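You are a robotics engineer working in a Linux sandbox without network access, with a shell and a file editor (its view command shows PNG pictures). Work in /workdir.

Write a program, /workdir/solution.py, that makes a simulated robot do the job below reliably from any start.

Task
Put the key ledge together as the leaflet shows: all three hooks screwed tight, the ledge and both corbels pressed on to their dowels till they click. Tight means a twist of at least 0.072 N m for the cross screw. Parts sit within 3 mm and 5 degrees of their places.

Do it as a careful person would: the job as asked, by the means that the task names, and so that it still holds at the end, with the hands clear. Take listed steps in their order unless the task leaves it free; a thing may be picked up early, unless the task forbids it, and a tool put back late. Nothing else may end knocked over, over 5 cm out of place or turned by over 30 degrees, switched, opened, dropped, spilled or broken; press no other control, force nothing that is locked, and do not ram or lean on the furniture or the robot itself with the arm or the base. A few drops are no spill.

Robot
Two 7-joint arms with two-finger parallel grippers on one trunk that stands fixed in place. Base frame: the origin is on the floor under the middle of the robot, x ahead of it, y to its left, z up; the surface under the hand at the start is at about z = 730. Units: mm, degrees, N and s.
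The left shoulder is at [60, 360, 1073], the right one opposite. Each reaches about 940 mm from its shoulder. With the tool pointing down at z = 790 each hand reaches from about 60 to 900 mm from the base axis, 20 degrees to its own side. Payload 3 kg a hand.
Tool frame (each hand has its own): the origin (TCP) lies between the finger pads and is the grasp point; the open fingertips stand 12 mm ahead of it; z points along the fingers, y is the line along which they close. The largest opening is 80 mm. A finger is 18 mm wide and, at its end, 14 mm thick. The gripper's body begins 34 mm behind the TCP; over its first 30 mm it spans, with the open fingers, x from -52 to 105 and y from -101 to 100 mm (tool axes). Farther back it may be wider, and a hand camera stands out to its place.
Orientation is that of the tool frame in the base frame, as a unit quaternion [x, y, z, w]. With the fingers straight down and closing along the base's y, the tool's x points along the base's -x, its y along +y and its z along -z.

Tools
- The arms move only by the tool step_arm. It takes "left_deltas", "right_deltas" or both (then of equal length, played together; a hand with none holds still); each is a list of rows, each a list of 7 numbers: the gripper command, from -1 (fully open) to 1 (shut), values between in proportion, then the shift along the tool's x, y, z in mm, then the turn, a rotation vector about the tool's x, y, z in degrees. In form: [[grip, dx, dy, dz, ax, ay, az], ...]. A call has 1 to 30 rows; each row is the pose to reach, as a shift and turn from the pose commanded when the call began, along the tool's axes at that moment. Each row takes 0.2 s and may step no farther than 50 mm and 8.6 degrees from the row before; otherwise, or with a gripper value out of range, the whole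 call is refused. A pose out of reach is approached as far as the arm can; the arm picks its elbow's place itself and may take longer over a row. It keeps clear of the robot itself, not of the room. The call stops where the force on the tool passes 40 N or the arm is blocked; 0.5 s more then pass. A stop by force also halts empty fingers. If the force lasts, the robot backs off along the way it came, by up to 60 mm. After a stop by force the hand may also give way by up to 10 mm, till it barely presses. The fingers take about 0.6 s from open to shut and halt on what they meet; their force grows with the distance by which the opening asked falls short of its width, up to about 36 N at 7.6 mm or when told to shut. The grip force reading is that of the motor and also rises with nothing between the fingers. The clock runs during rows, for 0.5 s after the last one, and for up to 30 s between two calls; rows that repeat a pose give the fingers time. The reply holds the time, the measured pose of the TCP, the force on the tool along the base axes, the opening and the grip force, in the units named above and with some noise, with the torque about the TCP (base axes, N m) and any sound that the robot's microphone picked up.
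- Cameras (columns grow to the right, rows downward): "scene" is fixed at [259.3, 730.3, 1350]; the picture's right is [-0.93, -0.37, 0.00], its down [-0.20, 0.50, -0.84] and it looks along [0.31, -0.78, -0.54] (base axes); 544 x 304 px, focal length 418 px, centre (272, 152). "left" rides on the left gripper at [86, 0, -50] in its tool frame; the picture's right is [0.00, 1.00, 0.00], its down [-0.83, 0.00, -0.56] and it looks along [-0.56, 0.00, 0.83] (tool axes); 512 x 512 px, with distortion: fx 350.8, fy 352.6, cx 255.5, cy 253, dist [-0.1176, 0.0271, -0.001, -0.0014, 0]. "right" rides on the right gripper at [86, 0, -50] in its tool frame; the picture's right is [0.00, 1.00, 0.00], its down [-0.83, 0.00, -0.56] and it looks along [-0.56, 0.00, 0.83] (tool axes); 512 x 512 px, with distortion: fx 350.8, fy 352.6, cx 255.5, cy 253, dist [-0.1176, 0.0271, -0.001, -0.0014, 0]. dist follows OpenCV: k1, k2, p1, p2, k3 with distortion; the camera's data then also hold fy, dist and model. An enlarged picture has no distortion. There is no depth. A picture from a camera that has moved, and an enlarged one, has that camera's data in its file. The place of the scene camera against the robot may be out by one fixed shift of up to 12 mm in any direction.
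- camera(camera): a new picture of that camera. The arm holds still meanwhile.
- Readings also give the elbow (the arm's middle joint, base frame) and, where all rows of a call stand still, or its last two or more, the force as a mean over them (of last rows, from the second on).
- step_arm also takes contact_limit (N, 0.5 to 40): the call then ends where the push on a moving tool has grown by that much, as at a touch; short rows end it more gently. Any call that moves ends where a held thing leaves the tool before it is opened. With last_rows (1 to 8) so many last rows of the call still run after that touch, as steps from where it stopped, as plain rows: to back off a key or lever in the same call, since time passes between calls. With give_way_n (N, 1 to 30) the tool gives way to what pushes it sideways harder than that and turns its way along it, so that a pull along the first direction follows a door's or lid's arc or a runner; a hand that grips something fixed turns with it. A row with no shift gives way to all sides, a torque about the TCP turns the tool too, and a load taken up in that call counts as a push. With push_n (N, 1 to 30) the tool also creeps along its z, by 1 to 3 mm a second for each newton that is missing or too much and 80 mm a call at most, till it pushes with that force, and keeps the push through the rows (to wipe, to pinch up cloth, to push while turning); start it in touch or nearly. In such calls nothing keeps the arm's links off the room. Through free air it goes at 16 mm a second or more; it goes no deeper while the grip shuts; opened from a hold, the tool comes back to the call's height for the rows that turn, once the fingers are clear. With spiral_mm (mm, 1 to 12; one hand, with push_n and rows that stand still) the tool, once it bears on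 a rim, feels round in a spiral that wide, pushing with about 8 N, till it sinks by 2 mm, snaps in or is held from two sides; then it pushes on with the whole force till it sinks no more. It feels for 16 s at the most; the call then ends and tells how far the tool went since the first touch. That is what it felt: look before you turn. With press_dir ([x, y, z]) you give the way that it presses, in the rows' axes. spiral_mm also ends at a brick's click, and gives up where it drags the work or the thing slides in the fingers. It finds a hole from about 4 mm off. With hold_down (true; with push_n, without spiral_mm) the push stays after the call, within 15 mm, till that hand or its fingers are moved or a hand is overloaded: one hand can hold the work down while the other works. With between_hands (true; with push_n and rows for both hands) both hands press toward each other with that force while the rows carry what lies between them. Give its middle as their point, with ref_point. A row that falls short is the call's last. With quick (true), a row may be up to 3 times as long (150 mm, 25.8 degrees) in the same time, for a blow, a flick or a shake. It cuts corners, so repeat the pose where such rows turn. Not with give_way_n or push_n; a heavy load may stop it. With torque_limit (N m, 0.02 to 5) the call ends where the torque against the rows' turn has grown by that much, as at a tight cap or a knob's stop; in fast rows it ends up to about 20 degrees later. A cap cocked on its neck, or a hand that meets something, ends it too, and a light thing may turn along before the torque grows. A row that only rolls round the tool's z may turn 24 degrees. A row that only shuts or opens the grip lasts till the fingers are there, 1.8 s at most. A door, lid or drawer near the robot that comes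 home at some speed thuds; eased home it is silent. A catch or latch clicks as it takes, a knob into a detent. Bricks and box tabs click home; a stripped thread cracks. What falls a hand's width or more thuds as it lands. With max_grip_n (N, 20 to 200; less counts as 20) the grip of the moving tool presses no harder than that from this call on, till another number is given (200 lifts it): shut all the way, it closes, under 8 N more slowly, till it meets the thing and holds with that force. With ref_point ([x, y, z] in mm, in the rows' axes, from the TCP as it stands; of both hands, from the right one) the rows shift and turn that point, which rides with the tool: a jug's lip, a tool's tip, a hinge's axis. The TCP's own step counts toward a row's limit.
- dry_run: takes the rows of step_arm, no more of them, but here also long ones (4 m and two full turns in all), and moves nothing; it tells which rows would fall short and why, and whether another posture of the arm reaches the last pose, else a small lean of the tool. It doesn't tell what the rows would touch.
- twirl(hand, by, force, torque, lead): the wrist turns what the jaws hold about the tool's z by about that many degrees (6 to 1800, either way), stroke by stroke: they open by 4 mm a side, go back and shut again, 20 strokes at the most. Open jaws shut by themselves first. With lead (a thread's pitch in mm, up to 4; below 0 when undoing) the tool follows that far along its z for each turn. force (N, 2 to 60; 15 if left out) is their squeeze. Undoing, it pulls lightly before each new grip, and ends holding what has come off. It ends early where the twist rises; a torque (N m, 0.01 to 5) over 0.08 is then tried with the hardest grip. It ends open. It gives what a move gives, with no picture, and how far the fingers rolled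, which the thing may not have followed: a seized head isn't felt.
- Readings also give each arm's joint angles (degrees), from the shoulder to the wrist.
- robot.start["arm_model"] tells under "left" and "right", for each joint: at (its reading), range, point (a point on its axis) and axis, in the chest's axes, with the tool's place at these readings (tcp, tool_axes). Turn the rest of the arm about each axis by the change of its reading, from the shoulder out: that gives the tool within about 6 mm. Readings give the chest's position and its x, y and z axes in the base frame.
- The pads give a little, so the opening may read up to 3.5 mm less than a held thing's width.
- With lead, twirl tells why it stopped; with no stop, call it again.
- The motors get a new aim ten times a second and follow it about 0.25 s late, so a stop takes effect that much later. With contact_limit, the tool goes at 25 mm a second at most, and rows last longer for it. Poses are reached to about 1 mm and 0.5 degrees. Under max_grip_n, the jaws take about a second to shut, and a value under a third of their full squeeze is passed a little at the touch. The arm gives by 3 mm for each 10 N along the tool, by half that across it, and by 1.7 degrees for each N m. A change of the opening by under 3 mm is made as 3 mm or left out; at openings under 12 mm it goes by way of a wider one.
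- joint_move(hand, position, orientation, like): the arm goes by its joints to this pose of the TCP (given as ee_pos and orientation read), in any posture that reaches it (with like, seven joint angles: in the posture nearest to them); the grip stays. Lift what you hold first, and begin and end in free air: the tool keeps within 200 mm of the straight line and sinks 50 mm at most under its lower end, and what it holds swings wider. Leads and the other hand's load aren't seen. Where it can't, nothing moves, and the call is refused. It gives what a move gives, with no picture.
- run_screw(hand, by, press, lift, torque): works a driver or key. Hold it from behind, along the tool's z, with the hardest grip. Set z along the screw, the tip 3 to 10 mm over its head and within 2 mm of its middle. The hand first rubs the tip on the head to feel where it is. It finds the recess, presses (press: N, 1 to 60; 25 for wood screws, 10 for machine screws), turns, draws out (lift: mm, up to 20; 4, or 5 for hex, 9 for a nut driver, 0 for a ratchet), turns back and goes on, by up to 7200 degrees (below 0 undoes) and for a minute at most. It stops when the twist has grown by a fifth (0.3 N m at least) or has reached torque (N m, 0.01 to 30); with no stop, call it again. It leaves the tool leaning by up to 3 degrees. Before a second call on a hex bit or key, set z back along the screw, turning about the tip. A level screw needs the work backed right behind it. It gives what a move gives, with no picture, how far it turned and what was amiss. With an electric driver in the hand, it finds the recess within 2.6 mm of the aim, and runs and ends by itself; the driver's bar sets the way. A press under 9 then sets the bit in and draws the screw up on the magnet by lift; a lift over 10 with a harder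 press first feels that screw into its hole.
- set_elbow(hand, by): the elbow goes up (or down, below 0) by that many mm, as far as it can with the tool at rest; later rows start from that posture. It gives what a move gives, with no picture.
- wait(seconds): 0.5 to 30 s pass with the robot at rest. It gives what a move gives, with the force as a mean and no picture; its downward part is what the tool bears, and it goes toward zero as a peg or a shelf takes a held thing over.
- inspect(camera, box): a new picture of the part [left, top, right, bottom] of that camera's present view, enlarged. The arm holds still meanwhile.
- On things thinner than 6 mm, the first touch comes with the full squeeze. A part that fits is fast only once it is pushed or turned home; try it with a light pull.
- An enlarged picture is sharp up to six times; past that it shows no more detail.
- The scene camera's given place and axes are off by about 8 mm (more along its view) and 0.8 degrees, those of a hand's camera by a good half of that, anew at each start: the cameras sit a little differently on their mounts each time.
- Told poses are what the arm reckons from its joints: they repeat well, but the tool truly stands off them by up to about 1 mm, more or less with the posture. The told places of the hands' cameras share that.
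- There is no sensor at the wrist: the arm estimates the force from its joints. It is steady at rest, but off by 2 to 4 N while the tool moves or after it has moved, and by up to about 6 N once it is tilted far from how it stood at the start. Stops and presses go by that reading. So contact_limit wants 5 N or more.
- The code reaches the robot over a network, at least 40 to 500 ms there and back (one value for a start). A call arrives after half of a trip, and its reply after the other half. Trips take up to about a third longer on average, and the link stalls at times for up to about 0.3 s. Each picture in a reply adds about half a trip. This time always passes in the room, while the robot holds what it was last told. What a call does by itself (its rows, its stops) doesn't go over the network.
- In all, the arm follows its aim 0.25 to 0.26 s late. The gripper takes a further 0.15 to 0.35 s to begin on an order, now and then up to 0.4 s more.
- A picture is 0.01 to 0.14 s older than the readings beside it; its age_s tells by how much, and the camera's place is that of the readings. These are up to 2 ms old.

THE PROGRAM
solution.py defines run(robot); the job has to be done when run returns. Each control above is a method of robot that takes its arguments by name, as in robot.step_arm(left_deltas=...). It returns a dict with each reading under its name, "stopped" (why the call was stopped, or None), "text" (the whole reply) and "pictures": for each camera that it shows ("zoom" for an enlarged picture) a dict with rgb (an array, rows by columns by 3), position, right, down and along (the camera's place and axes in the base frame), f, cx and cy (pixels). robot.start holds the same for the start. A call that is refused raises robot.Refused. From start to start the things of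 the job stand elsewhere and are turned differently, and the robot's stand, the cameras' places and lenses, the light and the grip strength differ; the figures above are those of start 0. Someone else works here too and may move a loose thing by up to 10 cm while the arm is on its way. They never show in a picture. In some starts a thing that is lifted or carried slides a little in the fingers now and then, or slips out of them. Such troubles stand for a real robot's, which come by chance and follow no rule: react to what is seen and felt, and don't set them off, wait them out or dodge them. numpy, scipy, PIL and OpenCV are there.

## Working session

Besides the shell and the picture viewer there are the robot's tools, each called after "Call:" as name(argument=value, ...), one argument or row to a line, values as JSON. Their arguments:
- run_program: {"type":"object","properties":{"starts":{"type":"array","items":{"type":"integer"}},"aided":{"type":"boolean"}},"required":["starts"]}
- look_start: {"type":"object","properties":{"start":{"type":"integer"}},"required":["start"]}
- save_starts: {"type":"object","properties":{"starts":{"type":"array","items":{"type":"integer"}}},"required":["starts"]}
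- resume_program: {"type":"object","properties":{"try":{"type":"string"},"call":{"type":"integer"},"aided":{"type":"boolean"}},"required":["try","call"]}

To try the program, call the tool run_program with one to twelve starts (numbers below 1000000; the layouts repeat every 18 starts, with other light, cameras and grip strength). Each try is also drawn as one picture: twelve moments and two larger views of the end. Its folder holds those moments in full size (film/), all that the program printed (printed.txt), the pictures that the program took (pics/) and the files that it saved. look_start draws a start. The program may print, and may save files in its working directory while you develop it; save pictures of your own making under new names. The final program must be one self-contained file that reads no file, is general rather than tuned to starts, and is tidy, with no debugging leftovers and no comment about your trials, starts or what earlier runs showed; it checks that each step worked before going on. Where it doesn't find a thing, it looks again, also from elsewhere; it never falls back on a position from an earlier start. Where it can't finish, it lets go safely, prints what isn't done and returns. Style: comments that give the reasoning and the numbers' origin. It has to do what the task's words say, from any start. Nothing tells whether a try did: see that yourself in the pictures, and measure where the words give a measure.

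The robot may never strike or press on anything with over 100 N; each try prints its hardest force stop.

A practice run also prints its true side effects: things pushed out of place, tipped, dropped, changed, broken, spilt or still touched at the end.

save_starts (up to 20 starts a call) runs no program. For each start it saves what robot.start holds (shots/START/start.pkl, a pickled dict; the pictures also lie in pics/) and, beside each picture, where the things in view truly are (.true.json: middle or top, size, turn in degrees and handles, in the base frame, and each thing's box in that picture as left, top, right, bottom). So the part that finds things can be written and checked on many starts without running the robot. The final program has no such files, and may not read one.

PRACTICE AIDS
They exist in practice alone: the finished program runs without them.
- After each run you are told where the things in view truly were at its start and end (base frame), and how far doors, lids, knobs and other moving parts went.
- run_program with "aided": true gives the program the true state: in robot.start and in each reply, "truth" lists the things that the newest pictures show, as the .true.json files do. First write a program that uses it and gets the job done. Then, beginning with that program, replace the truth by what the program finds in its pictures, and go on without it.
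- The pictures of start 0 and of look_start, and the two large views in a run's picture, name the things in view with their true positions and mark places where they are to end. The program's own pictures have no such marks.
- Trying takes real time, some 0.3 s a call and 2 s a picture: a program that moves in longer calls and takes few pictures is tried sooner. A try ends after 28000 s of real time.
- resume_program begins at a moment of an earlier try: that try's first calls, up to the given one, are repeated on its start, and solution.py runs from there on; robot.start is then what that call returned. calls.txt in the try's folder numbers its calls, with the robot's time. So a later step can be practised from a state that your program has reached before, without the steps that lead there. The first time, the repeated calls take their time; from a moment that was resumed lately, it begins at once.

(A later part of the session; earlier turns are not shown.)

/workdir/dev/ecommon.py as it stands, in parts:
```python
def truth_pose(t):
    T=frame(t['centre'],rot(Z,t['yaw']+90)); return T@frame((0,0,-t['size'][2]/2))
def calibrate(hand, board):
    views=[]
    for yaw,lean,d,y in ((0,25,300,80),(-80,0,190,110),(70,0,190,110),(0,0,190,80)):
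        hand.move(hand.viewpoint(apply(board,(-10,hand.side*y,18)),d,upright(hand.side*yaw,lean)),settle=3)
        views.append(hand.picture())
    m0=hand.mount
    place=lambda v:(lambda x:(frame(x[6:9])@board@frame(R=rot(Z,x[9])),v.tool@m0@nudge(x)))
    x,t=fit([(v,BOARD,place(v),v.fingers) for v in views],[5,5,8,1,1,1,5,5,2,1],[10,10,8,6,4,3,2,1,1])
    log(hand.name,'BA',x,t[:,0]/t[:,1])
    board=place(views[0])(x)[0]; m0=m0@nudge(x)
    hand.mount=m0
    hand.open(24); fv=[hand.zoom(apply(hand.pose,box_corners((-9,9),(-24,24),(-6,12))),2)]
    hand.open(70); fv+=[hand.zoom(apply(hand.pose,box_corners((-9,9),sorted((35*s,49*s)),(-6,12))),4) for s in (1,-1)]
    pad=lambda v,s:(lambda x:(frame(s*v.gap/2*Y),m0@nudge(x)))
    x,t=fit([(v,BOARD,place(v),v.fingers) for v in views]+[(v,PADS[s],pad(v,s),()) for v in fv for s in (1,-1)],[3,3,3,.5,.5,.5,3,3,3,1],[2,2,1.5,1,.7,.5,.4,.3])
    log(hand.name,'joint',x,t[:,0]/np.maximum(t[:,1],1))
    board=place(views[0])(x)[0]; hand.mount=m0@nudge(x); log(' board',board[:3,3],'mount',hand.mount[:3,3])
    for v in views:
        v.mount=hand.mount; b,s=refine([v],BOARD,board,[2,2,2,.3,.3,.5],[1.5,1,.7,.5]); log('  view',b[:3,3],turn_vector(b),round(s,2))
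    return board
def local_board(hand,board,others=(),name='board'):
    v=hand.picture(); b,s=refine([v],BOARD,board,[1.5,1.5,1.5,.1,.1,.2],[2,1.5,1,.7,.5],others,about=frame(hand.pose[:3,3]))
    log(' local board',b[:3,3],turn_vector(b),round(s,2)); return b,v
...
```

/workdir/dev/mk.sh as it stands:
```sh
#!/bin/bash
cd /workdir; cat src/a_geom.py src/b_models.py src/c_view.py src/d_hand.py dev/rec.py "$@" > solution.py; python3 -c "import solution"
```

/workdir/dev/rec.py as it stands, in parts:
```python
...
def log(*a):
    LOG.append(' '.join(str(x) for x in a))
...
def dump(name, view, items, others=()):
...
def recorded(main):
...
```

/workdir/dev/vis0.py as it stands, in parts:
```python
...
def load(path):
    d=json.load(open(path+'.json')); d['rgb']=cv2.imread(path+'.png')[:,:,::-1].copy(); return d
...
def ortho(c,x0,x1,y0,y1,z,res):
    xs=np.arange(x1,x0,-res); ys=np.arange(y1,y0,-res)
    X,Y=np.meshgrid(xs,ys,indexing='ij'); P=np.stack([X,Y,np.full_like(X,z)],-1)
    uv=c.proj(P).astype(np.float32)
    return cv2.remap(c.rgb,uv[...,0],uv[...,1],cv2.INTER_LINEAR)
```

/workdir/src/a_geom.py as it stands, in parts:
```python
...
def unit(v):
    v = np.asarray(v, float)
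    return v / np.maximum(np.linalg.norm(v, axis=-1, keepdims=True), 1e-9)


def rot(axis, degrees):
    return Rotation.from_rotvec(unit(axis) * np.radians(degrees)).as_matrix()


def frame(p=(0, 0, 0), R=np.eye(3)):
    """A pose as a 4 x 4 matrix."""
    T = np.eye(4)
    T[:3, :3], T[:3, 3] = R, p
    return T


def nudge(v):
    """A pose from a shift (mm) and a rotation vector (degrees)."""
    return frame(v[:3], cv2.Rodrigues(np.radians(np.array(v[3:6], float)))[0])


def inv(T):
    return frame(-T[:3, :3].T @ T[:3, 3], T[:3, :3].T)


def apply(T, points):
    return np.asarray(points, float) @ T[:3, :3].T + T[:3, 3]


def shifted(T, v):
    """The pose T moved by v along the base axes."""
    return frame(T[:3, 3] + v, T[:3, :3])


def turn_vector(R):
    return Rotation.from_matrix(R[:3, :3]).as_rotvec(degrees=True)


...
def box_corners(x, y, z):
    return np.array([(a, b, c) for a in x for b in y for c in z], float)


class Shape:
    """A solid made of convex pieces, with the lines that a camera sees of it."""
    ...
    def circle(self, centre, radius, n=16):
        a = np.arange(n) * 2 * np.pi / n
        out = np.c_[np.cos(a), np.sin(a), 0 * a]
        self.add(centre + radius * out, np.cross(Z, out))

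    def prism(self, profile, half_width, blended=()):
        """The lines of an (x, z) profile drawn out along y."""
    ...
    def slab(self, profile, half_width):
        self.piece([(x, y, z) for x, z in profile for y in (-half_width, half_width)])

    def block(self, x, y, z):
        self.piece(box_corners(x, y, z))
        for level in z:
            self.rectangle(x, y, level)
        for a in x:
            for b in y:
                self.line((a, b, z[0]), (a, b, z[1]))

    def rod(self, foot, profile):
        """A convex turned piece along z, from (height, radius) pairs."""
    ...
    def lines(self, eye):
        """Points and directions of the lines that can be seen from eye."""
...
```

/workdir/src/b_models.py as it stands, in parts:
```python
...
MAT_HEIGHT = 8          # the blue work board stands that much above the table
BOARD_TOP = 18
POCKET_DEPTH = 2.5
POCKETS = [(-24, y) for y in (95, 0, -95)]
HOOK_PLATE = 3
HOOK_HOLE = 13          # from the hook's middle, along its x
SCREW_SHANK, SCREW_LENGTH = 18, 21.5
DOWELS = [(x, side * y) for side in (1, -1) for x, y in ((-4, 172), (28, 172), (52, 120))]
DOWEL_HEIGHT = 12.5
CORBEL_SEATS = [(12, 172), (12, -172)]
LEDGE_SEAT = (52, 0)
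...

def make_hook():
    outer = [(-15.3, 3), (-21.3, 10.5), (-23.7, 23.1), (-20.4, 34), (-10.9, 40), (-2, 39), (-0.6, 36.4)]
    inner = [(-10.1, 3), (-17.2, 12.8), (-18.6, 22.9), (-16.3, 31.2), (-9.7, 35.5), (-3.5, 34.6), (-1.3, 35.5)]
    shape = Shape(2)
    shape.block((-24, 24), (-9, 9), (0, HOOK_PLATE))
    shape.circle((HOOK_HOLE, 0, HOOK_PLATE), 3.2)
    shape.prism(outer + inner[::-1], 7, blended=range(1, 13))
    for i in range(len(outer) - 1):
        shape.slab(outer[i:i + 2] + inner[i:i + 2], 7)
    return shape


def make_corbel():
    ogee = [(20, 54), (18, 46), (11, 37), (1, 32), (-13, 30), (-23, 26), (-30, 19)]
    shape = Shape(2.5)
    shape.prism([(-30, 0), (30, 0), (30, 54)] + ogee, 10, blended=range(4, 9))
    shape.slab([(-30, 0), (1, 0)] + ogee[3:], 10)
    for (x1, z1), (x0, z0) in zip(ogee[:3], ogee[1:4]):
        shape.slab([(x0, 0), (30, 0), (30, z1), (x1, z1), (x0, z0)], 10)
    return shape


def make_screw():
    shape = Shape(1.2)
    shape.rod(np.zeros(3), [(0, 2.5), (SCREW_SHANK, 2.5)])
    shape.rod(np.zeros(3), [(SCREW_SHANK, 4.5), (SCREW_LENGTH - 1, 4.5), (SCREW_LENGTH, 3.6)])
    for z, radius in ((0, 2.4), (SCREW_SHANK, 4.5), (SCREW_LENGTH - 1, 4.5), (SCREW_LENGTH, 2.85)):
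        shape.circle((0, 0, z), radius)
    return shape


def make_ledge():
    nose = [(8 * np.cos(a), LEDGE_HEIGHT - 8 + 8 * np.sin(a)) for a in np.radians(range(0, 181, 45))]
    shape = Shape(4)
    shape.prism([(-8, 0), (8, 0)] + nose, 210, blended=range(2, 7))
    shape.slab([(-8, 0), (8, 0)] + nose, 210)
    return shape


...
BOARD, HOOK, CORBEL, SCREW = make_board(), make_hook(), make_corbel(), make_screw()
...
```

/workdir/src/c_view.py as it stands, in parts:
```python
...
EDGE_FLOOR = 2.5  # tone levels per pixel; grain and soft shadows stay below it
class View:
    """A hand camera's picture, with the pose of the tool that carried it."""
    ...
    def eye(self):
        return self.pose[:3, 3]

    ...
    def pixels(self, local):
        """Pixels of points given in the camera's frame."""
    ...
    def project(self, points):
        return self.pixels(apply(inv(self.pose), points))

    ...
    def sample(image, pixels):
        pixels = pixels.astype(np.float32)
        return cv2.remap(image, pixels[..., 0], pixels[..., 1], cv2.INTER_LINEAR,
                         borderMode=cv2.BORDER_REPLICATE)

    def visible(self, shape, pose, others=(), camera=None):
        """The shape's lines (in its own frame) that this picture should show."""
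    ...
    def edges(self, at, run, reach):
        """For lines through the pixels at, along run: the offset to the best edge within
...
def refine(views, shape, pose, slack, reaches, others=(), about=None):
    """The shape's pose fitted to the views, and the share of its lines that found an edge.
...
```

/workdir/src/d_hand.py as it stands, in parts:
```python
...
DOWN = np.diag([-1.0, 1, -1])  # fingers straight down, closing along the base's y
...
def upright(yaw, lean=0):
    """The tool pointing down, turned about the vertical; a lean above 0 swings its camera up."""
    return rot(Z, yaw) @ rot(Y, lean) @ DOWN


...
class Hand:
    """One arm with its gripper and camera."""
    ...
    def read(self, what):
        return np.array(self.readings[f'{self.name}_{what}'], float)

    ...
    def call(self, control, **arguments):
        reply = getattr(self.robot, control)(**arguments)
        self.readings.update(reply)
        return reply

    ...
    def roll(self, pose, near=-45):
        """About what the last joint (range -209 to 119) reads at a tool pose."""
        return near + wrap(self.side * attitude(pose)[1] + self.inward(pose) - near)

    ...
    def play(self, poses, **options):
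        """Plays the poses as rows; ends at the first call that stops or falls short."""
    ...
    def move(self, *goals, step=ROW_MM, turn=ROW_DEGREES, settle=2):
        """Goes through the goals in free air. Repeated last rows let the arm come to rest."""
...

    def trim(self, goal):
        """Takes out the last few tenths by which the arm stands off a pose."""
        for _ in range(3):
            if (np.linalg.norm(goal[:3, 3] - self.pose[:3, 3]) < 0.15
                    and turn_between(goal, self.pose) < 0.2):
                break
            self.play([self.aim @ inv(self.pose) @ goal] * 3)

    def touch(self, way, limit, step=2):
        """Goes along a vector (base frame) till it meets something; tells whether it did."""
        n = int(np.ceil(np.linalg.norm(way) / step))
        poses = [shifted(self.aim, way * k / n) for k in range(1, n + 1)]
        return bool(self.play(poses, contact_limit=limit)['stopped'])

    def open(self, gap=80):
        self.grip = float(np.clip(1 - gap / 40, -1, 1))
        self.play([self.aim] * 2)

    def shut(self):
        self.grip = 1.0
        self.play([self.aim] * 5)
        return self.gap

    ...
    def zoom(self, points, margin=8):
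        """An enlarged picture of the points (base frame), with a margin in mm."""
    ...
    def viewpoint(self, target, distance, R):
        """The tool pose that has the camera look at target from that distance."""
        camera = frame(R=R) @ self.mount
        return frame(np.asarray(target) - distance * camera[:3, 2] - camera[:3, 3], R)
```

View /workdir/dev/m.png

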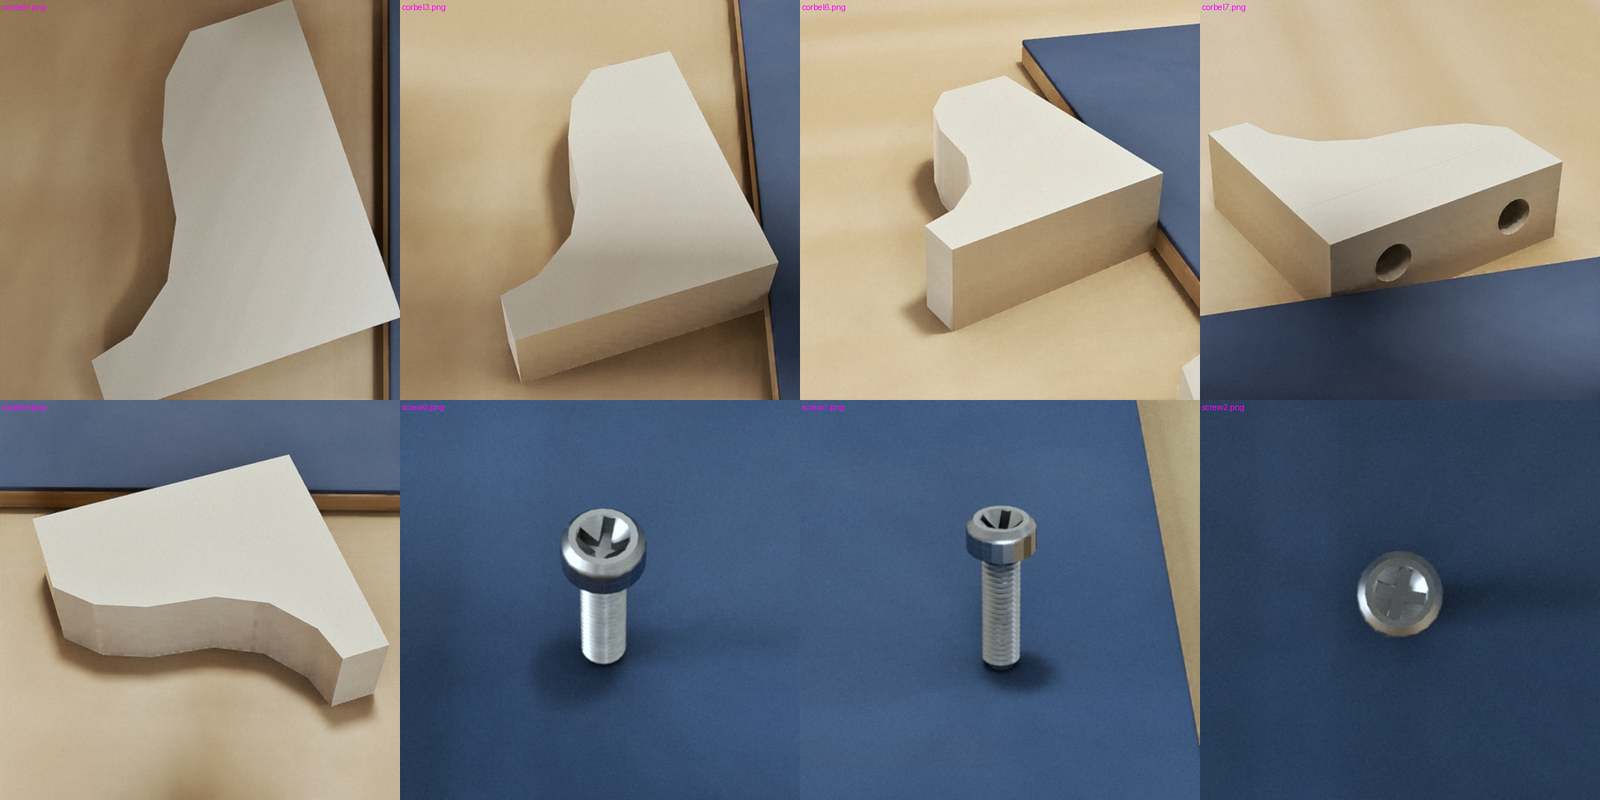

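```bash
cd /workdir; cat > dev/dv.py <<'EOF'
import sys, json, glob, os, pickle
import numpy as np, cv2
np.set_printoptions(suppress=True, precision=2, linewidth=170)
for f in sorted(glob.glob('/workdir/src/[a-z]_*.py')): exec(compile(open(f).read(),f,'exec'))
def mkview(d):
    v=View.__new__(View); v.__dict__.update(d); return v
def overlay(view, items, k=1, others=(), r=12):
    im=cv2.resize(view.rgb,None,fx=k,fy=k,interpolation=cv2.INTER_CUBIC)[:,:,::-1].copy()
    for shape,pose in items:
        p,t=view.visible(shape,pose,others)
        if len(p):
            for u in (view.project(apply(pose,p))+0.5)*k-0.5:
                cv2.circle(im,(int(round(u[0]*16)),int(round(u[1]*16))),r,(0,255,0),-1,cv2.LINE_AA,4)
    return im
def sheet(ims,n,out='dev/m.png',scale=1):
    h=max(i.shape[0] for i in ims); w=max(i.shape[1] for i in ims)
    W=np.zeros((h*((len(ims)+n-1)//n),w*n,3),np.uint8)
    for k,i in enumerate(ims): W[h*(k//n):h*(k//n)+i.shape[0],w*(k%n):w*(k%n)+i.shape[1]]=i
    if scale!=1: W=cv2.resize(W,None,fx=scale,fy=scale,interpolation=cv2.INTER_AREA)
    cv2.imwrite('/workdir/'+out,W)
def shapefit(groups, make, s0, sslack, reaches, perview=(0.5,0.05), pslack=(5,5,5,5,5,5)):
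    """groups: [(views, pose)]; fits shape parameters, a pose per group and a small camera error per view."""
    from scipy.spatial import cKDTree
    views=[(v,g) for g,(vs,_) in enumerate(groups) for v in vs]
    ns,nx=len(s0),6*len(groups); n=ns+nx+6*len(views)
    z=np.r_[s0,np.zeros(n-ns)].astype(float); z0=z.copy()
    stiff=1/np.r_[sslack,np.tile(pslack,len(groups)),np.tile([perview[0]]*3+[perview[1]]*3,len(views))]**2
    for reach_mm in reaches:
        H=np.diag(stiff); g=stiff*(z0-z); hits=tot=0; rs=[]; out=[]
        shapes=[make(z[:ns])]+[make(z[:ns]+d) for d in 0.01*np.eye(ns)]
        for vi,(view,gi) in enumerate(views):
            o=ns+nx+6*vi; q0=ns+6*gi
            st=lambda z:(groups[gi][1]@nudge(z[q0:q0+6]),view.pose@nudge(z[o:o+6]))
            pose,cam=st(z); seen=inv(cam)@pose; out.append((view,view.pose@seen))
            p,t=view.visible(shapes[0],pose,view.fingers,cam)
            if len(p)<4: continue
            loc=apply(seen,p); sc=view.focal[0]/np.median(loc[:,2]); reach=max(reach_mm*sc,1.8)
            at=view.pixels(loc); run=unit(view.pixels(apply(seen,p+.2*t))-at)
            miss,ac,stg=view.edges(at,run,reach)
            J=np.zeros((len(p),n)); eye=apply(inv(pose),cam[:3,3])
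            for k in range(ns):
                q,_=shapes[k+1].lines(eye); d,i=cKDTree(q).query(p)
                J[:,k]=((view.pixels(apply(seen,q[i]))-at)*ac).sum(1)/0.01*(d<0.05)
            for k in list(range(q0,q0+6))+list(range(o,o+6)):
                zz=z.copy(); zz[k]+=0.01; pk,ck=st(zz)
                J[:,k]=((view.pixels(apply(inv(ck)@pk,p))-at)*ac).sum(1)/0.01
            wt=np.clip((stg-0.6*EDGE_FLOOR)/(2*EDGE_FLOOR),0,1)/(1+(miss/(0.4*reach))**2)/max(1.0,0.3*reach)**2
            H+=J.T@(J*wt[:,None]); g+=J.T@(miss*wt); hits+=((stg>EDGE_FLOOR)&(abs(miss)<1.2)).sum(); tot+=len(p); rs+=list(abs(miss[stg>EDGE_FLOOR]))
        z+=np.linalg.solve(H,g)
    print('share',round(hits/tot,2),'median px',round(np.median(rs),2))
    return z[:ns],[groups[k][1]@nudge(z[ns+6*k:ns+6*k+6]) for k in range(len(groups))],out,np.sqrt(np.diag(np.linalg.inv(H)))[:ns]
EOF
cat > dev/f1.py <<'EOF'
exec(open('/workdir/dev/dv.py').read())
V,board,T=pickle.load(open('/workdir/runs/008_start14/views.pkl','rb'))
V={k:[mkview(d) for d in v] for k,v in V.items()}
def mk(s):
    outer=[(s[0],s[1])]+[tuple(p) for p in s[2:14].reshape(-1,2)]
    inner=[(s[14],s[1])]+[tuple(p) for p in s[15:27].reshape(-1,2)]
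    hw,hx,hr,pw,pl=s[27:32]
    shape=Shape(1)
    shape.block((-pl,pl),(-pw,pw),(0,s[1])); shape.circle((hx,0,s[1]),hr)
    shape.prism(outer+inner[::-1],hw,blended=range(1,13))
    for i in range(len(outer)-1): shape.slab(outer[i:i+2]+inner[i:i+2],hw)
    return shape
outer = [(-21.3, 10.5), (-23.7, 23.1), (-20.4, 34), (-10.9, 40), (-2.5, 39), (-0.6, 37.6)]
inner = [(-17.2, 12.8), (-18.6, 22.9), (-16.3, 31.2), (-9.7, 35.5), (-3, 34.6), (-0.9, 35.6)]
s0=np.r_[-15.3,3.5,np.ravel(outer),-10.1,np.ravel(inner),7,13,3,9,24]
st=[t for t in T if t['name']=='key hook' and t['tilt']==0][0]; ly=[t for t in T if t['tilt']>60][0]
P0=frame(st['centre'][:2]+[738],rot(Z,st['yaw']+90))
best=None
for yaw in (0,180):
  for s in (1,-1):
    P=frame(ly['centre'],rot(Z,ly['yaw']+yaw)@rot(X,93*s))@frame((0,0,-20))
    p,sh=refine(V['key hook'],mk(s0),P,[3,3,3,3,3,3],[4,3,2,1.5,1,.7]); print(yaw,s,sh)
    if best is None or sh>best[0]: best=(sh,p)
s,P,out,sd=shapefit([(V['standing'],P0),(V['key hook'],best[1])],mk,s0,[1]*31+[0.02],[2,1.5,1,1,.7,.7,.5,.5,.4,.3,.3])
print(s[:2],s[2:14].reshape(-1,2).tolist().__repr__()[:0],s[2:14],s[14],s[15:27],s[27:]); print(sd)
print(P[0][:3,3],turn_vector(P[0]),P[1][:3,3],P[1][:3,:3])
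sheet([overlay(v,[(mk(s),p)])[::-1,::-1] for v,p in out[:3]+out[5:8]],3)
EOF
python3 dev/f1.py
```

```text
0 1 0.23394701392007183
0 -1 0.15978695073235685
180 1 0.23770491803278687
180 -1 0.29834747655203214
share 0.47 median px 0.61
[-15.38   3.92]  [-21.23  11.34 -23.39  23.63 -20.18  34.59 -10.63  40.6   -2.87  39.81  -0.92  38.87] -9.850733895898184 [-16.8   13.59 -18.47  23.16 -16.1   31.82  -9.55  35.97  -2.56  35.08  -0.95  36.48] [ 6.92 13.05  2.96  9.03 23.97]
[0.05 0.02 0.06 0.11 0.04 0.12 0.05 0.07 0.1  0.06 0.29 0.08 0.04 0.08 0.03 0.05 0.09 0.04 0.12 0.06 0.09 0.14 0.07 0.17 0.08 0.11 0.16 0.01 0.04 0.03 0.01 0.02]
[602.92 316.   737.95] [-0.17 -0.04 39.82] [494.97 213.69 738.92] [[-0.97  0.03 -0.22]
 [ 0.22  0.06 -0.97]
 [-0.02 -1.   -0.07]]
```

View /workdir/dev/m.png

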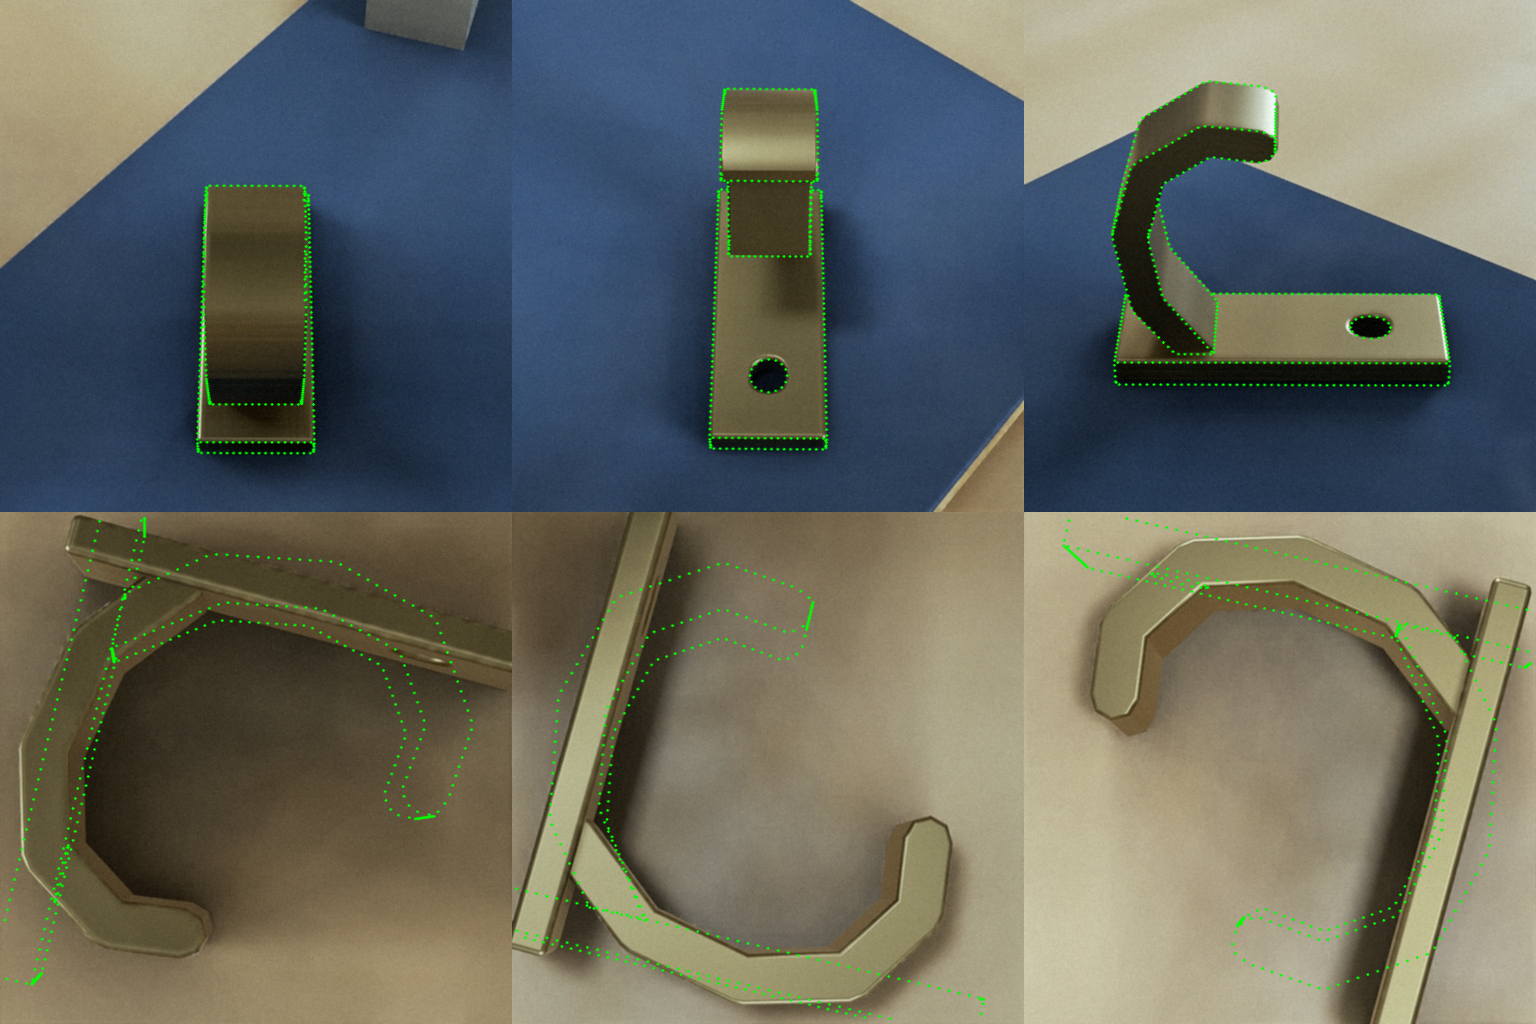

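```bash
cd /workdir; sed -i 's/for yaw in (0,180):/for yaw in (90,-90):/; s/s0=np.r_\[-15.3,3.5/s0=np.r_[-15.3,4/' dev/f1.py; cat >> dev/f1.py <<'EOF'
ims=[overlay(v,[(mk(s),p)])[::-1,::-1] for v,p in out[7:9]]
# screw
def mks(s):
    shape=Shape(.6); r,sh,hr,h1,tr,h2,rr,c=s
    shape.rod(np.zeros(3),[(0,r-c),(c,r),(sh,r)]); shape.rod(np.zeros(3),[(sh,hr),(h1,hr),(h2,tr)])
    for z,q in ((0,r-c),(c,r),(sh,hr),(h1,hr),(h2,tr),(h2,rr)): shape.circle((0,0,z),q,24)
    return shape
t=max([t for t in T if t['name']=='cross screw'],key=lambda t:t['centre'][1])
s,P,out,sd=shapefit([(V['screw'],frame(t['centre'][:2]+[738]))],mks,[2.5,18,4.5,20.6,3.7,21.5,2.8,.4],[.3,1,.3,1,.3,1,.3,.2],[1,.7,.5,.4,.3,.2,.2,.2],pslack=(2,2,1,.01,.01,.01))
print('screw',s,sd,P[0][:3,3]); ims+=[overlay(v,[(mks(s),p)],r=8)[::-1,::-1] for v,p in out[:2]]
V,board,T=pickle.load(open('/workdir/runs/008_start13/views.pkl','rb'))
V={k:[mkview(d) for d in v] for k,v in V.items()}
def mkc(s):
    og=[tuple(p) for p in s[:14].reshape(-1,2)]; og[0]=(og[0][0],s[14]); og[-1]=(-s[20],og[-1][1])
    shape=Shape(1.5); L=s[20]
    shape.prism([(-L,0),(L,0),(L,s[14])]+og,s[15],blended=range(4,9))
    shape.slab([(-L,0),(og[3][0],0)]+og[3:],s[15])
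    for (x1,z1),(x0,z0) in zip(og[:3],og[1:4]): shape.slab([(x0,0),(L,0),(L,z1),(x1,z1),(x0,z0)],s[15])
    for x in s[16:18]: shape.circle((x,s[19],0),s[18],24)
    return shape
s0=np.r_[np.ravel([(20,54),(18,46),(11,37),(1,32),(-13,30),(-23,26),(-30,19)]),54,10,-16,16,4.2,0,30]
ly=[t for t in T if t['tilt']>60][0]; best=None
for yaw in (0,90,180,-90):
  for s in (1,-1):
    P=frame(ly['centre'],rot(Z,ly['yaw']+yaw)@rot(X,90*s))@frame((0,0,-27))
    p,sh=refine(V['corbel'],mkc(s0),P,[3,3,3,3,3,3],[4,3,2,1.5,1,.7])
    if best is None or sh>best[0]: best=(sh,p)
s,P,out,sd=shapefit([(V['corbel'],best[1])],mkc,s0,[1]*16+[3,3,1,.3,.02],[3,2,1.5,1,1,.7,.7,.5,.5,.4,.3,.3]); print('corbel',s,sd,P[0][:3,3])
ims+=[overlay(v,[(mkc(s),p)])[::-1,::-1] for v,p in (out[4],out[7])]
sheet(ims,3,scale=.8)
EOF
python3 dev/f1.py
```

```text
90 1 0.19945970283656012
90 -1 0.49225473321858865
-90 1 0.8808267370272648
-90 -1 0.3036935704514364
share 0.8 median px 0.54
[-15.6   3.7]  [-21.43  11.36 -23.49  23.47 -20.07  34.6  -10.49  40.57  -2.09  39.37  -1.07  38.57] -9.984766338112035 [-16.98  13.5  -18.7   22.96 -16.02  31.7   -9.59  35.76  -3.38  34.93  -0.99  35.52] [ 6.93 13.02  2.98  9.05 23.95]
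[0.03 0.01 0.04 0.08 0.03 0.08 0.04 0.05 0.06 0.04 0.1  0.05 0.04 0.09 0.02 0.04 0.07 0.03 0.08 0.04 0.06 0.06 0.04 0.17 0.04 0.03 0.06 0.01 0.03 0.02 0.01 0.02]
[602.86 316.07 738.12] [-0.2   0.02 39.84] [510.7  187.22 738.33] [[-0.26 -0.05 -0.96]
 [-0.96  0.02  0.26]
 [ 0.01  1.   -0.06]]
share 0.54 median px 0.73
screw [ 2.52 17.85  4.42 19.97  4.01 20.7   2.99  0.53] [0.01 0.13 0.02 0.13 0.03 0.12 0.02 0.1 ] [560.34 184.93 738.33]
share 0.16 median px 0.68
corbel [ 19.68  54.    18.47  45.59  11.96  38.24  -4.05  30.66 -14.8   29.05 -21.59  31.1  -30.    18.35  53.33  10.17 -14.34  17.16   4.32   0.38  30.  ] [0.25 1.   0.5  0.62 0.5  0.25 0.22 0.1  0.19 0.08 0.17 0.09 1.   0.16 0.21 0.05 0.11 0.24 0.08 0.12 0.02] [699.99 317.06 740.53]
```

View /workdir/dev/m.png

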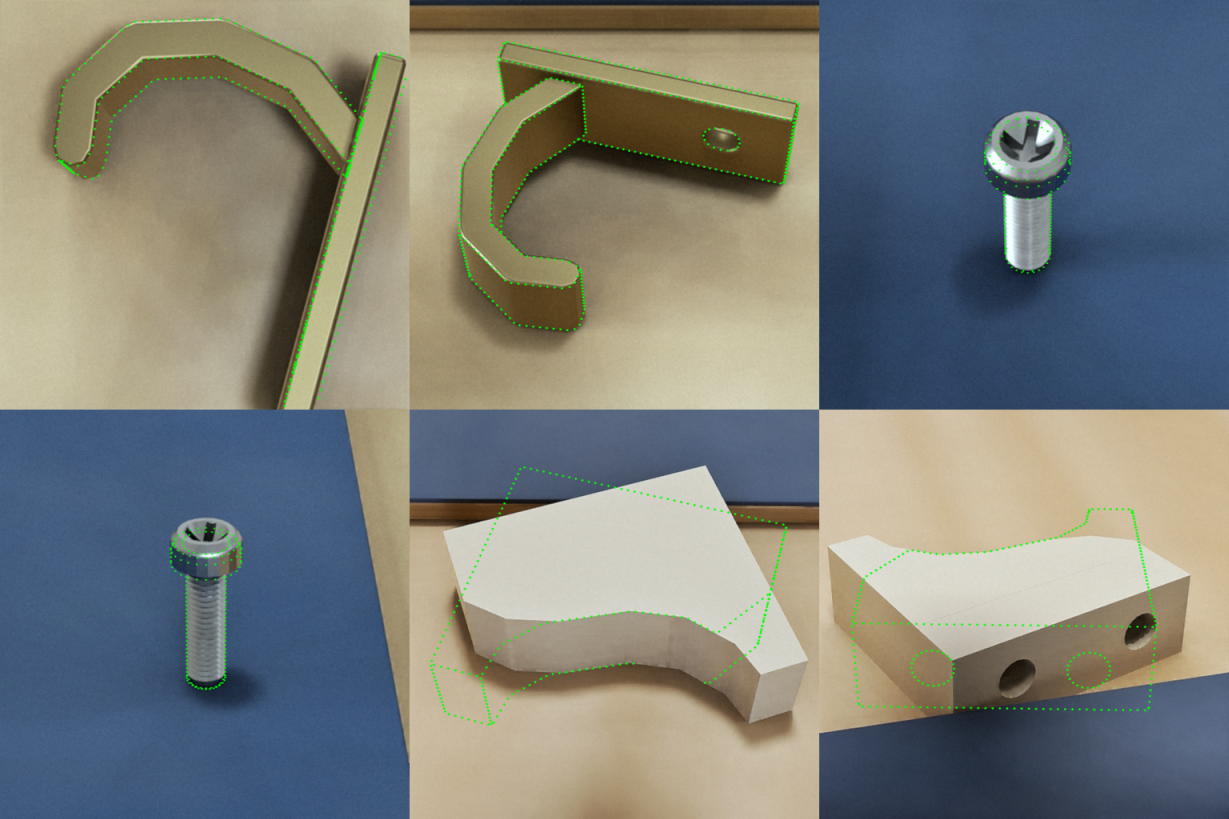

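```bash
cd /workdir; python3 - <<'EOF'
s=open('dev/f1.py').read()
s=s.replace("for yaw in (0,90,180,-90):","for yaw in range(0,360,15):").replace("p,sh=refine(V['corbel'],mkc","p,sh=refine(V['corbel'][3:6],mkc")
s=s.replace("# screw","""def ortho(v,P,o,a,b,w,h,k):
    g=np.mgrid[0:h*k,0:w*k][::-1].transpose(1,2,0)/k; pts=np.array(o,float)+g[...,:1]*a+g[...,1:]*b
    im=View.sample(v.rgb,v.project(apply(P,pts)))[:,:,::-1].copy()
    for i in range(0,w+1): im[:8 if i%5 else None:1 if i%5 else 4,min(i*k,w*k-1)]=(0,0,255)
    for i in range(0,h+1): im[min(i*k,h*k-1),:8 if i%5 else None:1 if i%5 else 4]=(0,0,255)
    return im
v,p=out[7]; side=np.sign(apply(inv(p),v.eye)[1]); tipim=ortho(v,p,(-15,7*side,45),X,-Z,16,16,32)
# screw""")
s=s.replace("V,board,T=pickle.load(open('/workdir/runs/008_start13","v,p=out[1]; e=apply(inv(p),v.eye); scr=ortho(v,p,-10*unit(np.cross(Z,e))+25*Z,unit(np.cross(Z,e)),-Z,20,28,18); print('elev',np.degrees(np.arctan2(e[2]-20,np.hypot(*e[:2]))))\nV,board,T=pickle.load(open('/workdir/runs/008_start13")
s=s.replace("sheet(ims,3,scale=.8)","sheet([tipim,scr]+ims[-2:],4,scale=.9)")
open('dev/f1.py','w').write(s)
EOF
python3 dev/f1.py | tail -4
```

```text
screw [ 2.52 17.85  4.42 19.97  4.01 20.7   2.99  0.53] [0.01 0.13 0.02 0.13 0.03 0.12 0.02 0.1 ] [560.34 184.93 738.33]
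elev 28.486381744470087
share 0.95 median px 0.07
corbel [ 19.91  54.    17.86  45.99  10.92  37.1    0.96  32.09 -12.97  30.11 -22.97  26.11 -30.    19.15  54.06   9.99 -16.96  15.02   4.39  -0.01  29.99] [0.03 1.   0.06 0.12 0.1  0.09 0.17 0.06 0.21 0.07 0.12 0.08 1.   0.06 0.04 0.02 0.06 0.05 0.02 0.04 0.02] [715.75 317.77 739.91]
```

View /workdir/dev/m.png

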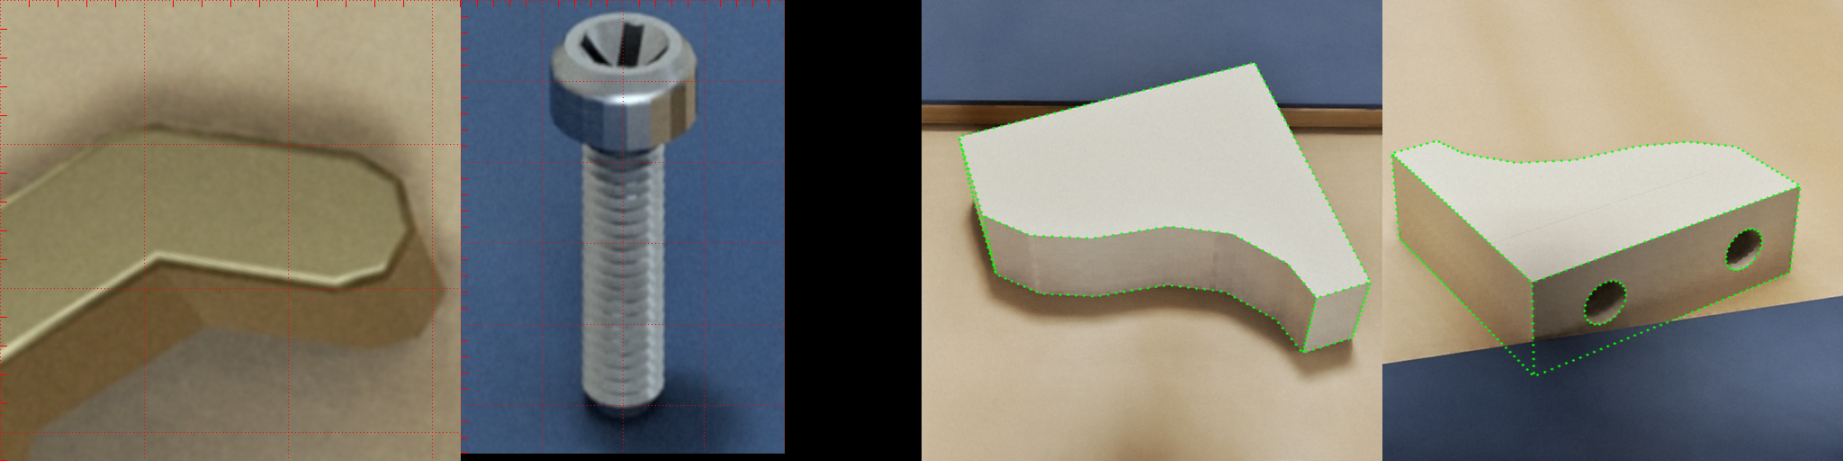

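```bash
cd /workdir; python3 - <<'EOF'
s=open('src/b_models.py').read()
s=s.replace("BOARD_TOP = 18","BOARD_TOP = 19").replace("POCKET_DEPTH = 2.5","POCKET_DEPTH = 3").replace("HOOK_PLATE = 3","HOOK_PLATE = 4")
s=s.replace("SCREW_SHANK, SCREW_LENGTH = 18, 21.5","SCREW_SHANK, SCREW_LENGTH = 18, 22").replace("DOWEL_HEIGHT = 12.5","DOWEL_HEIGHT = 12").replace("[(12, 172), (12, -172)]","[(13, 172), (13, -172)]")
a=s.index("def make_hook"); b=s.index("def make_corbel")
s=s[:a]+'''def make_hook():
    outer = [(-15.6, 3.8), (-21.4, 11.4), (-23.5, 23.5), (-20.1, 34.6), (-10.4, 40.6), (-2.6, 39.6), (-1.1, 38.6)]
    inner = [(-10, 3.8), (-17, 13.5), (-18.7, 23), (-16, 31.7), (-9.6, 35.8), (-3.3, 34.9), (-1.5, 35.5)]
    tip = [(-0.6, 37)]
    shape = Shape(2)
    shape.block((-24, 24), (-9, 9), (0, HOOK_PLATE - 0.2))  # its edges are bevelled
    shape.circle((HOOK_HOLE, 0, HOOK_PLATE - 0.2), 3)
    shape.prism(outer + tip + inner[::-1], 6.95, blended=range(1, 14))
    for i in range(len(outer) - 1):
        shape.slab(outer[i:i + 2] + inner[i:i + 2] + tip * (i == 5), 6.95)
    return shape


'''+s[b:]
a=s.index("def make_screw"); b=s.index("def make_ledge")
s=s[:a]+'''def make_screw():
    shape = Shape(1.2)
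    shape.rod(np.zeros(3), [(0, 1.8), (1, 2.5), (SCREW_SHANK, 2.5)])
    shape.rod(np.zeros(3), [(SCREW_SHANK, 4.5), (20.7, 4.5), (SCREW_LENGTH, 3.6)])
    for z, radius in ((1, 2.5), (SCREW_SHANK, 4.5), (20.7, 4.5), (SCREW_LENGTH, 2.85)):
        shape.circle((0, 0, z), radius)
    return shape


'''+s[b:]
open('src/b_models.py','w').write(s)
s=open('src/d_hand.py').read()
a=s.index("    def trim("); b=s.index("    def touch(")
s=s[:a]+'''    def trim(self, goal, within=0.35, tries=6):
        """The joints stick and then jump by up to a millimetre; small corrections
        are repeated till the hand happens to stand over its goal."""
        for _ in range(tries):
            miss = (goal[:3, 3] - self.pose[:3, 3]) * (1, 1, 0)
            if np.linalg.norm(miss) < within:
                break
            self.play([shifted(self.aim, 0.7 * miss)] * 3)

'''+s[b:]
open('src/d_hand.py','w').write(s)
EOF
cat > dev/f2.py <<'EOF'
exec(open('/workdir/dev/dv.py').read())
V,board,T=pickle.load(open('/workdir/runs/008_start14/views.pkl','rb'))
V={k:[mkview(d) for d in v] for k,v in V.items()}
def mks(s):
    shape=Shape(.6); r,sh,hr,h1,tr,h2,rr,c=s
    shape.rod(np.zeros(3),[(0,r-.7),(c,r),(sh,r)]); shape.rod(np.zeros(3),[(sh,hr),(h1,hr),(h2,tr)])
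    for z,q in ((c,r),(sh,hr),(h1,hr),(h2,rr)): shape.circle((0,0,z),q,24)
    return shape
t=max([t for t in T if t['name']=='cross screw'],key=lambda t:t['centre'][1])
s,P,out,sd=shapefit([(V['screw'],frame(t['centre'][:2]+[738.3]))],mks,[2.5,18,4.5,20.7,3.6,22.2,2.85,1],[.3,.3,.3,.3,.1,.3,.3,.2],[.7,.5,.4,.3,.2,.2,.2],pslack=(2,2,.2,.01,.01,.01))
print('screw',s,sd,P[0][:3,3])
P0=frame([602.9,316,738],rot(Z,40))
for v in V['standing']:
    p,sh=refine([v],HOOK,P0,[2,2,2,3,3,3],[2,1.5,1,.7,.5,.4,.3]); d=inv(P0)@p; print(d[:3,3],turn_vector(d),round(sh,2))
EOF
python3 dev/f2.py
cat > dev/e3.py <<'EOF'
def tr(robot,name): return [(t['centre'],t['yaw'],t['tilt']) for t in robot.truth if t['name']==name]
def in_hand(hand,shape,rel,slack=(2,.3,2,.5,3,.5),starts=((0,0,0,0,0,0),)):
    v=hand.zoom(apply(hand.pose@rel,shape.corners),7)
    p,s=max((refine([v],shape,v.tool@nudge(d)@rel,slack,[2.5,2,1.5,1,.7,.5,.4,.3],about=v.tool) for d in starts),key=lambda r:r[1])
    new=inv(v.tool)@p; d=new@inv(rel); log(' in hand',d[:3,3],turn_vector(d),round(s,2)); dump('held',v,[(shape,p)]); return new
def pick(hand,shape,pose,grasp,width,free=(4,4,1,.5,.5,3)):
    G=pose@grasp
    hand.open(width+20); hand.move(frame([*hand.aim[:2,3],880],hand.aim[:3,:3]),shifted(G,Z*(880-G[2,3])),shifted(G,65*Z),settle=3)
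    v=hand.zoom(apply(pose,shape.corners),10)
    p,s=refine([v],shape,pose,free,[4,3,2,1.5,1,.7,.5]); log(' seen',p[:3,3]-pose[:3,3],turn_vector(p@inv(pose)),round(s,2)); dump('seen',v,[(shape,p)])
    G=p@grasp; hand.move(shifted(G,30*Z),G,step=15); log(' gap',hand.shut(),hand.read('force'),hand.read('finger_force'))
    rel=inv(hand.pose)@p; hand.move(shifted(G,Z*(850-G[2,3])),step=20); return rel
def place_hook(robot,L,board,pose,k,spot):
    seat=frame(POCKETS[k]+(BOARD_TOP-POCKET_DEPTH,))
    g=frame(spot,upright(180))
    if abs(L.roll(pose@g)+45)>155: g=frame(spot,upright(0))
    rel=pick(L,HOOK,pose,g,14)
    L.move(shifted(board@seat@inv(rel),60*Z),shifted(board@seat@inv(rel),14*Z),settle=3)
    rel=in_hand(L,HOOK,rel,starts=[(0,0,0,0,a,0) for a in (-5,0,5)]); log('  true',tr(robot,'key hook')); b,v=local_board(L,board,[(HOOK,L.pose@rel)])
    G=b@seat@inv(rel); L.move(shifted(G,7*Z)); L.trim(G); log('  miss',L.pose[:3,3]-G[:3,3],turn_vector(inv(G)@L.pose))
    hit=L.touch(-9*Z,5,0.7); L.call('wait',seconds=0.5); log('hook down',hit,L.pose[:3,3]-G[:3,3],L.read('force'))
    L.open(34); L.move(shifted(L.aim,50*Z),step=20,settle=3)
    b,v=local_board(L,board,[(HOOK,b@seat)]); v=L.zoom(apply(b@seat,HOOK.corners))
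    p,s=refine([v],HOOK,b@seat,[2,2,2,3,3,3],[3,2,1.5,1,.7,.5]); d=inv(b@seat)@p; log('hook at',d[:3,3],turn_vector(d),round(s,2),tr(robot,'key hook')); dump('placed',v,[(HOOK,p)])
def place_screw(robot,L,board,pose,k):
    hole=frame((POCKETS[k][0]+13,POCKETS[k][1],20))
    rel=pick(L,SCREW,pose,frame((0,0,19.5+8),upright(-90)),9,(4,4,1,.1,.1,.1))
    Rm=upright(-180); G=frame(apply(board@hole,(0,0,0))-Rm@rel[:3,3],Rm)
    L.move(shifted(G,60*Z),shifted(G,10*Z),settle=3)
    rel=in_hand(L,SCREW,rel,(2,.3,.5,.5,3,.01)); hk=board@frame(POCKETS[k]+(16,))
    v=L.zoom(apply(hk,box_corners((0,24),(-9,9),(0,4))),6); p,s=refine([v],HOOK,hk,[2,2,.7,.2,.2,1],[2,1.5,1,.7,.5,.4],[(SCREW,v.tool@rel)]); log(' hook seen',(inv(hk)@p)[:3,3],round(s,2)); dump('hole',v,[(HOOK,p)])
    G=frame(apply(p,(13,0,4))-Rm@rel[:3,3],Rm); L.move(shifted(G,3*Z)); L.trim(G); log('  miss',L.pose[:3,3]-G[:3,3])
    L.zoom(apply(L.pose@rel,SCREW.corners))
    hit=L.touch(-18*Z,5,0.7); L.call('wait',seconds=0.5); log('screw down',hit,L.pose[:3,3]-G[:3,3],L.read('force'),len(robot.tape))
    v=L.zoom(apply(L.pose@rel,SCREW.corners)); dump('in',v,[]); log(tr(robot,'cross screw'))
    return rel,G
def main(robot):
    rd=dict(robot.start); L,R=Hand(robot,'left',rd),Hand(robot,'right',rd)
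    T=robot.truth; get=lambda n:[t for t in T if t['name']==n]
    b0=frame(get('back board')[0]['centre'][:2]+[738])
    R.move(frame((400,-430,1030),DOWN))
    board=calibrate(L,b0)
    pv=[]
    for yaw,lean in ((0,0),(-90,0),(0,25)):
        L.move(L.viewpoint(apply(board,(-20,95,19)),170,upright(yaw,lean)),settle=4); pv.append(L.zoom(apply(board,box_corners((-49,1),(85,105),[19])),3))
    pickle.dump(([v.__dict__ for v in pv],board),open('views.pkl','wb'))
    hooks=[truth_pose(t) for t in get('key hook') if t['tilt']==0]
    for k,(pose,spot) in enumerate(zip(hooks[:2],((-15,0,17),(-12,0,38)))): place_hook(robot,L,board,pose,k,spot)
    pose=truth_pose(max(get('cross screw'),key=lambda t:t['centre'][1])); pose=frame([*pose[:2,3],board[2,3]])
    rel,G=place_screw(robot,L,board,pose,0)
    if 'after' in globals(): after(robot,L,R,board,rel,G)
run=recorded(main)
EOF
sed -i 's/hand.side\*y,18)/hand.side*y,19)/' dev/ecommon.py; dev/mk.sh dev/ecommon.py dev/e3.py
```

```text
share 0.74 median px 0.29
screw [ 2.52 17.96  4.46 20.8   3.53 22.09  2.87  1.04] [0.01 0.13 0.01 0.13 0.08 0.13 0.02 0.14] [560.34 184.76 738.33]
[0.4  0.02 0.17] [-0.16  0.29 -0.04] 1.0
[-0.77 -0.42  0.03] [-0.14 -0.19 -0.33] 0.99
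[-0.16  0.16  0.31] [-0.03  0.09 -0.19] 1.0
[ 0.19 -0.05  0.74] [-0.6  -0.05  0.02] 0.99
[0.09 0.39 0.18] [-0.15  0.3  -0.11] 1.0
```

Call:
run_program(
  starts=[0],
  aided=true,
)

```text
start 0: the program ran to its end; ended at 76 s after 44 calls; force stops 0; side effects: none; picture: runs/009_start0/film.png
truly, at the start (base frame, mm): key hook middle [478.0, 96.0, 757.0], turned -98.0 degrees; key hook middle [504.0, 221.0, 758.0], turned 64.0 degrees; key hook middle [499.0, 48.0, 758.0], turned 105.0 degrees; cross screw middle [594.0, 254.0, 749.0], turned -179.0 degrees; ledge middle [765.0, -33.0, 772.0], turned -90.0 degrees; cross screw middle [554.0, -62.0, 749.0], turned 174.0 degrees; corbel middle [701.0, 232.0, 765.0], turned -90.0 degrees; corbel middle [743.0, 293.0, 765.0], turned -65.0 degrees; cross screw middle [494.0, -161.0, 749.0], turned -174.0 degrees; cross screwdriver middle [640.0, -323.0, 753.0], turned 0.0 degrees; back board middle [645.0, -33.0, 753.0], turned -90.0 degrees; blue work board middle [640.0, -33.0, 741.0], turned -90.0 degrees; leaflet middle [927.0, -114.0, 863.0], turned -92.0 degrees
truly, at the end (base frame, mm): key hook middle [478.0, 96.0, 757.0], turned -98.0 degrees; key hook middle [622.0, 62.0, 776.0], turned -89.0 degrees; key hook middle [549.0, 21.0, 758.0], turned 43.0 degrees; cross screw middle [594.0, 254.0, 749.0], turned -179.0 degrees; ledge middle [765.0, -33.0, 772.0], turned -90.0 degrees; cross screw middle [554.0, -62.0, 749.0], turned 174.0 degrees; corbel middle [701.0, 232.0, 765.0], turned -90.0 degrees; corbel middle [743.0, 293.0, 765.0], turned -65.0 degrees; cross screw middle [494.0, -161.0, 749.0], turned -174.0 degrees; back board middle [645.0, -33.0, 753.0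], turned -90.0 degrees; blue work board middle [640.0, -33.0, 741.0], turned -90.0 degrees; cross screwdriver middle [640.0, -323.0, 753.0], turned 0.0 degrees; leaflet middle [927.0, -114.0, 863.0], turned -92.0 degrees
                                            ~~~~~~~~~~^^^^^^^^^^^^^^^^^^^^^^^^^^^
  File "solution.py", line 742, in place_hook
    L.move(shifted(board@seat@inv(rel),60*Z),shifted(board@seat@inv(rel),14*Z),settle=3)
    ~~~~~~^^^^^^^^^^^^^^^^^^^^^^^^^^^^^^^^^^^^^^^^^^^^^^^^^^^^^^^^^^^^^^^^^^^^^^^^^^^^^^
  File "solution.py", line 593, in move
    raise Trouble(f"the {self.name} arm didn't get there ({reply['stopped'] or 'out of reach'})")
<run_path>.Trouble: the left arm didn't get there (stopped in row 11 (left hand): the held thing left the tool; the commanded pose is now the measured one)
```

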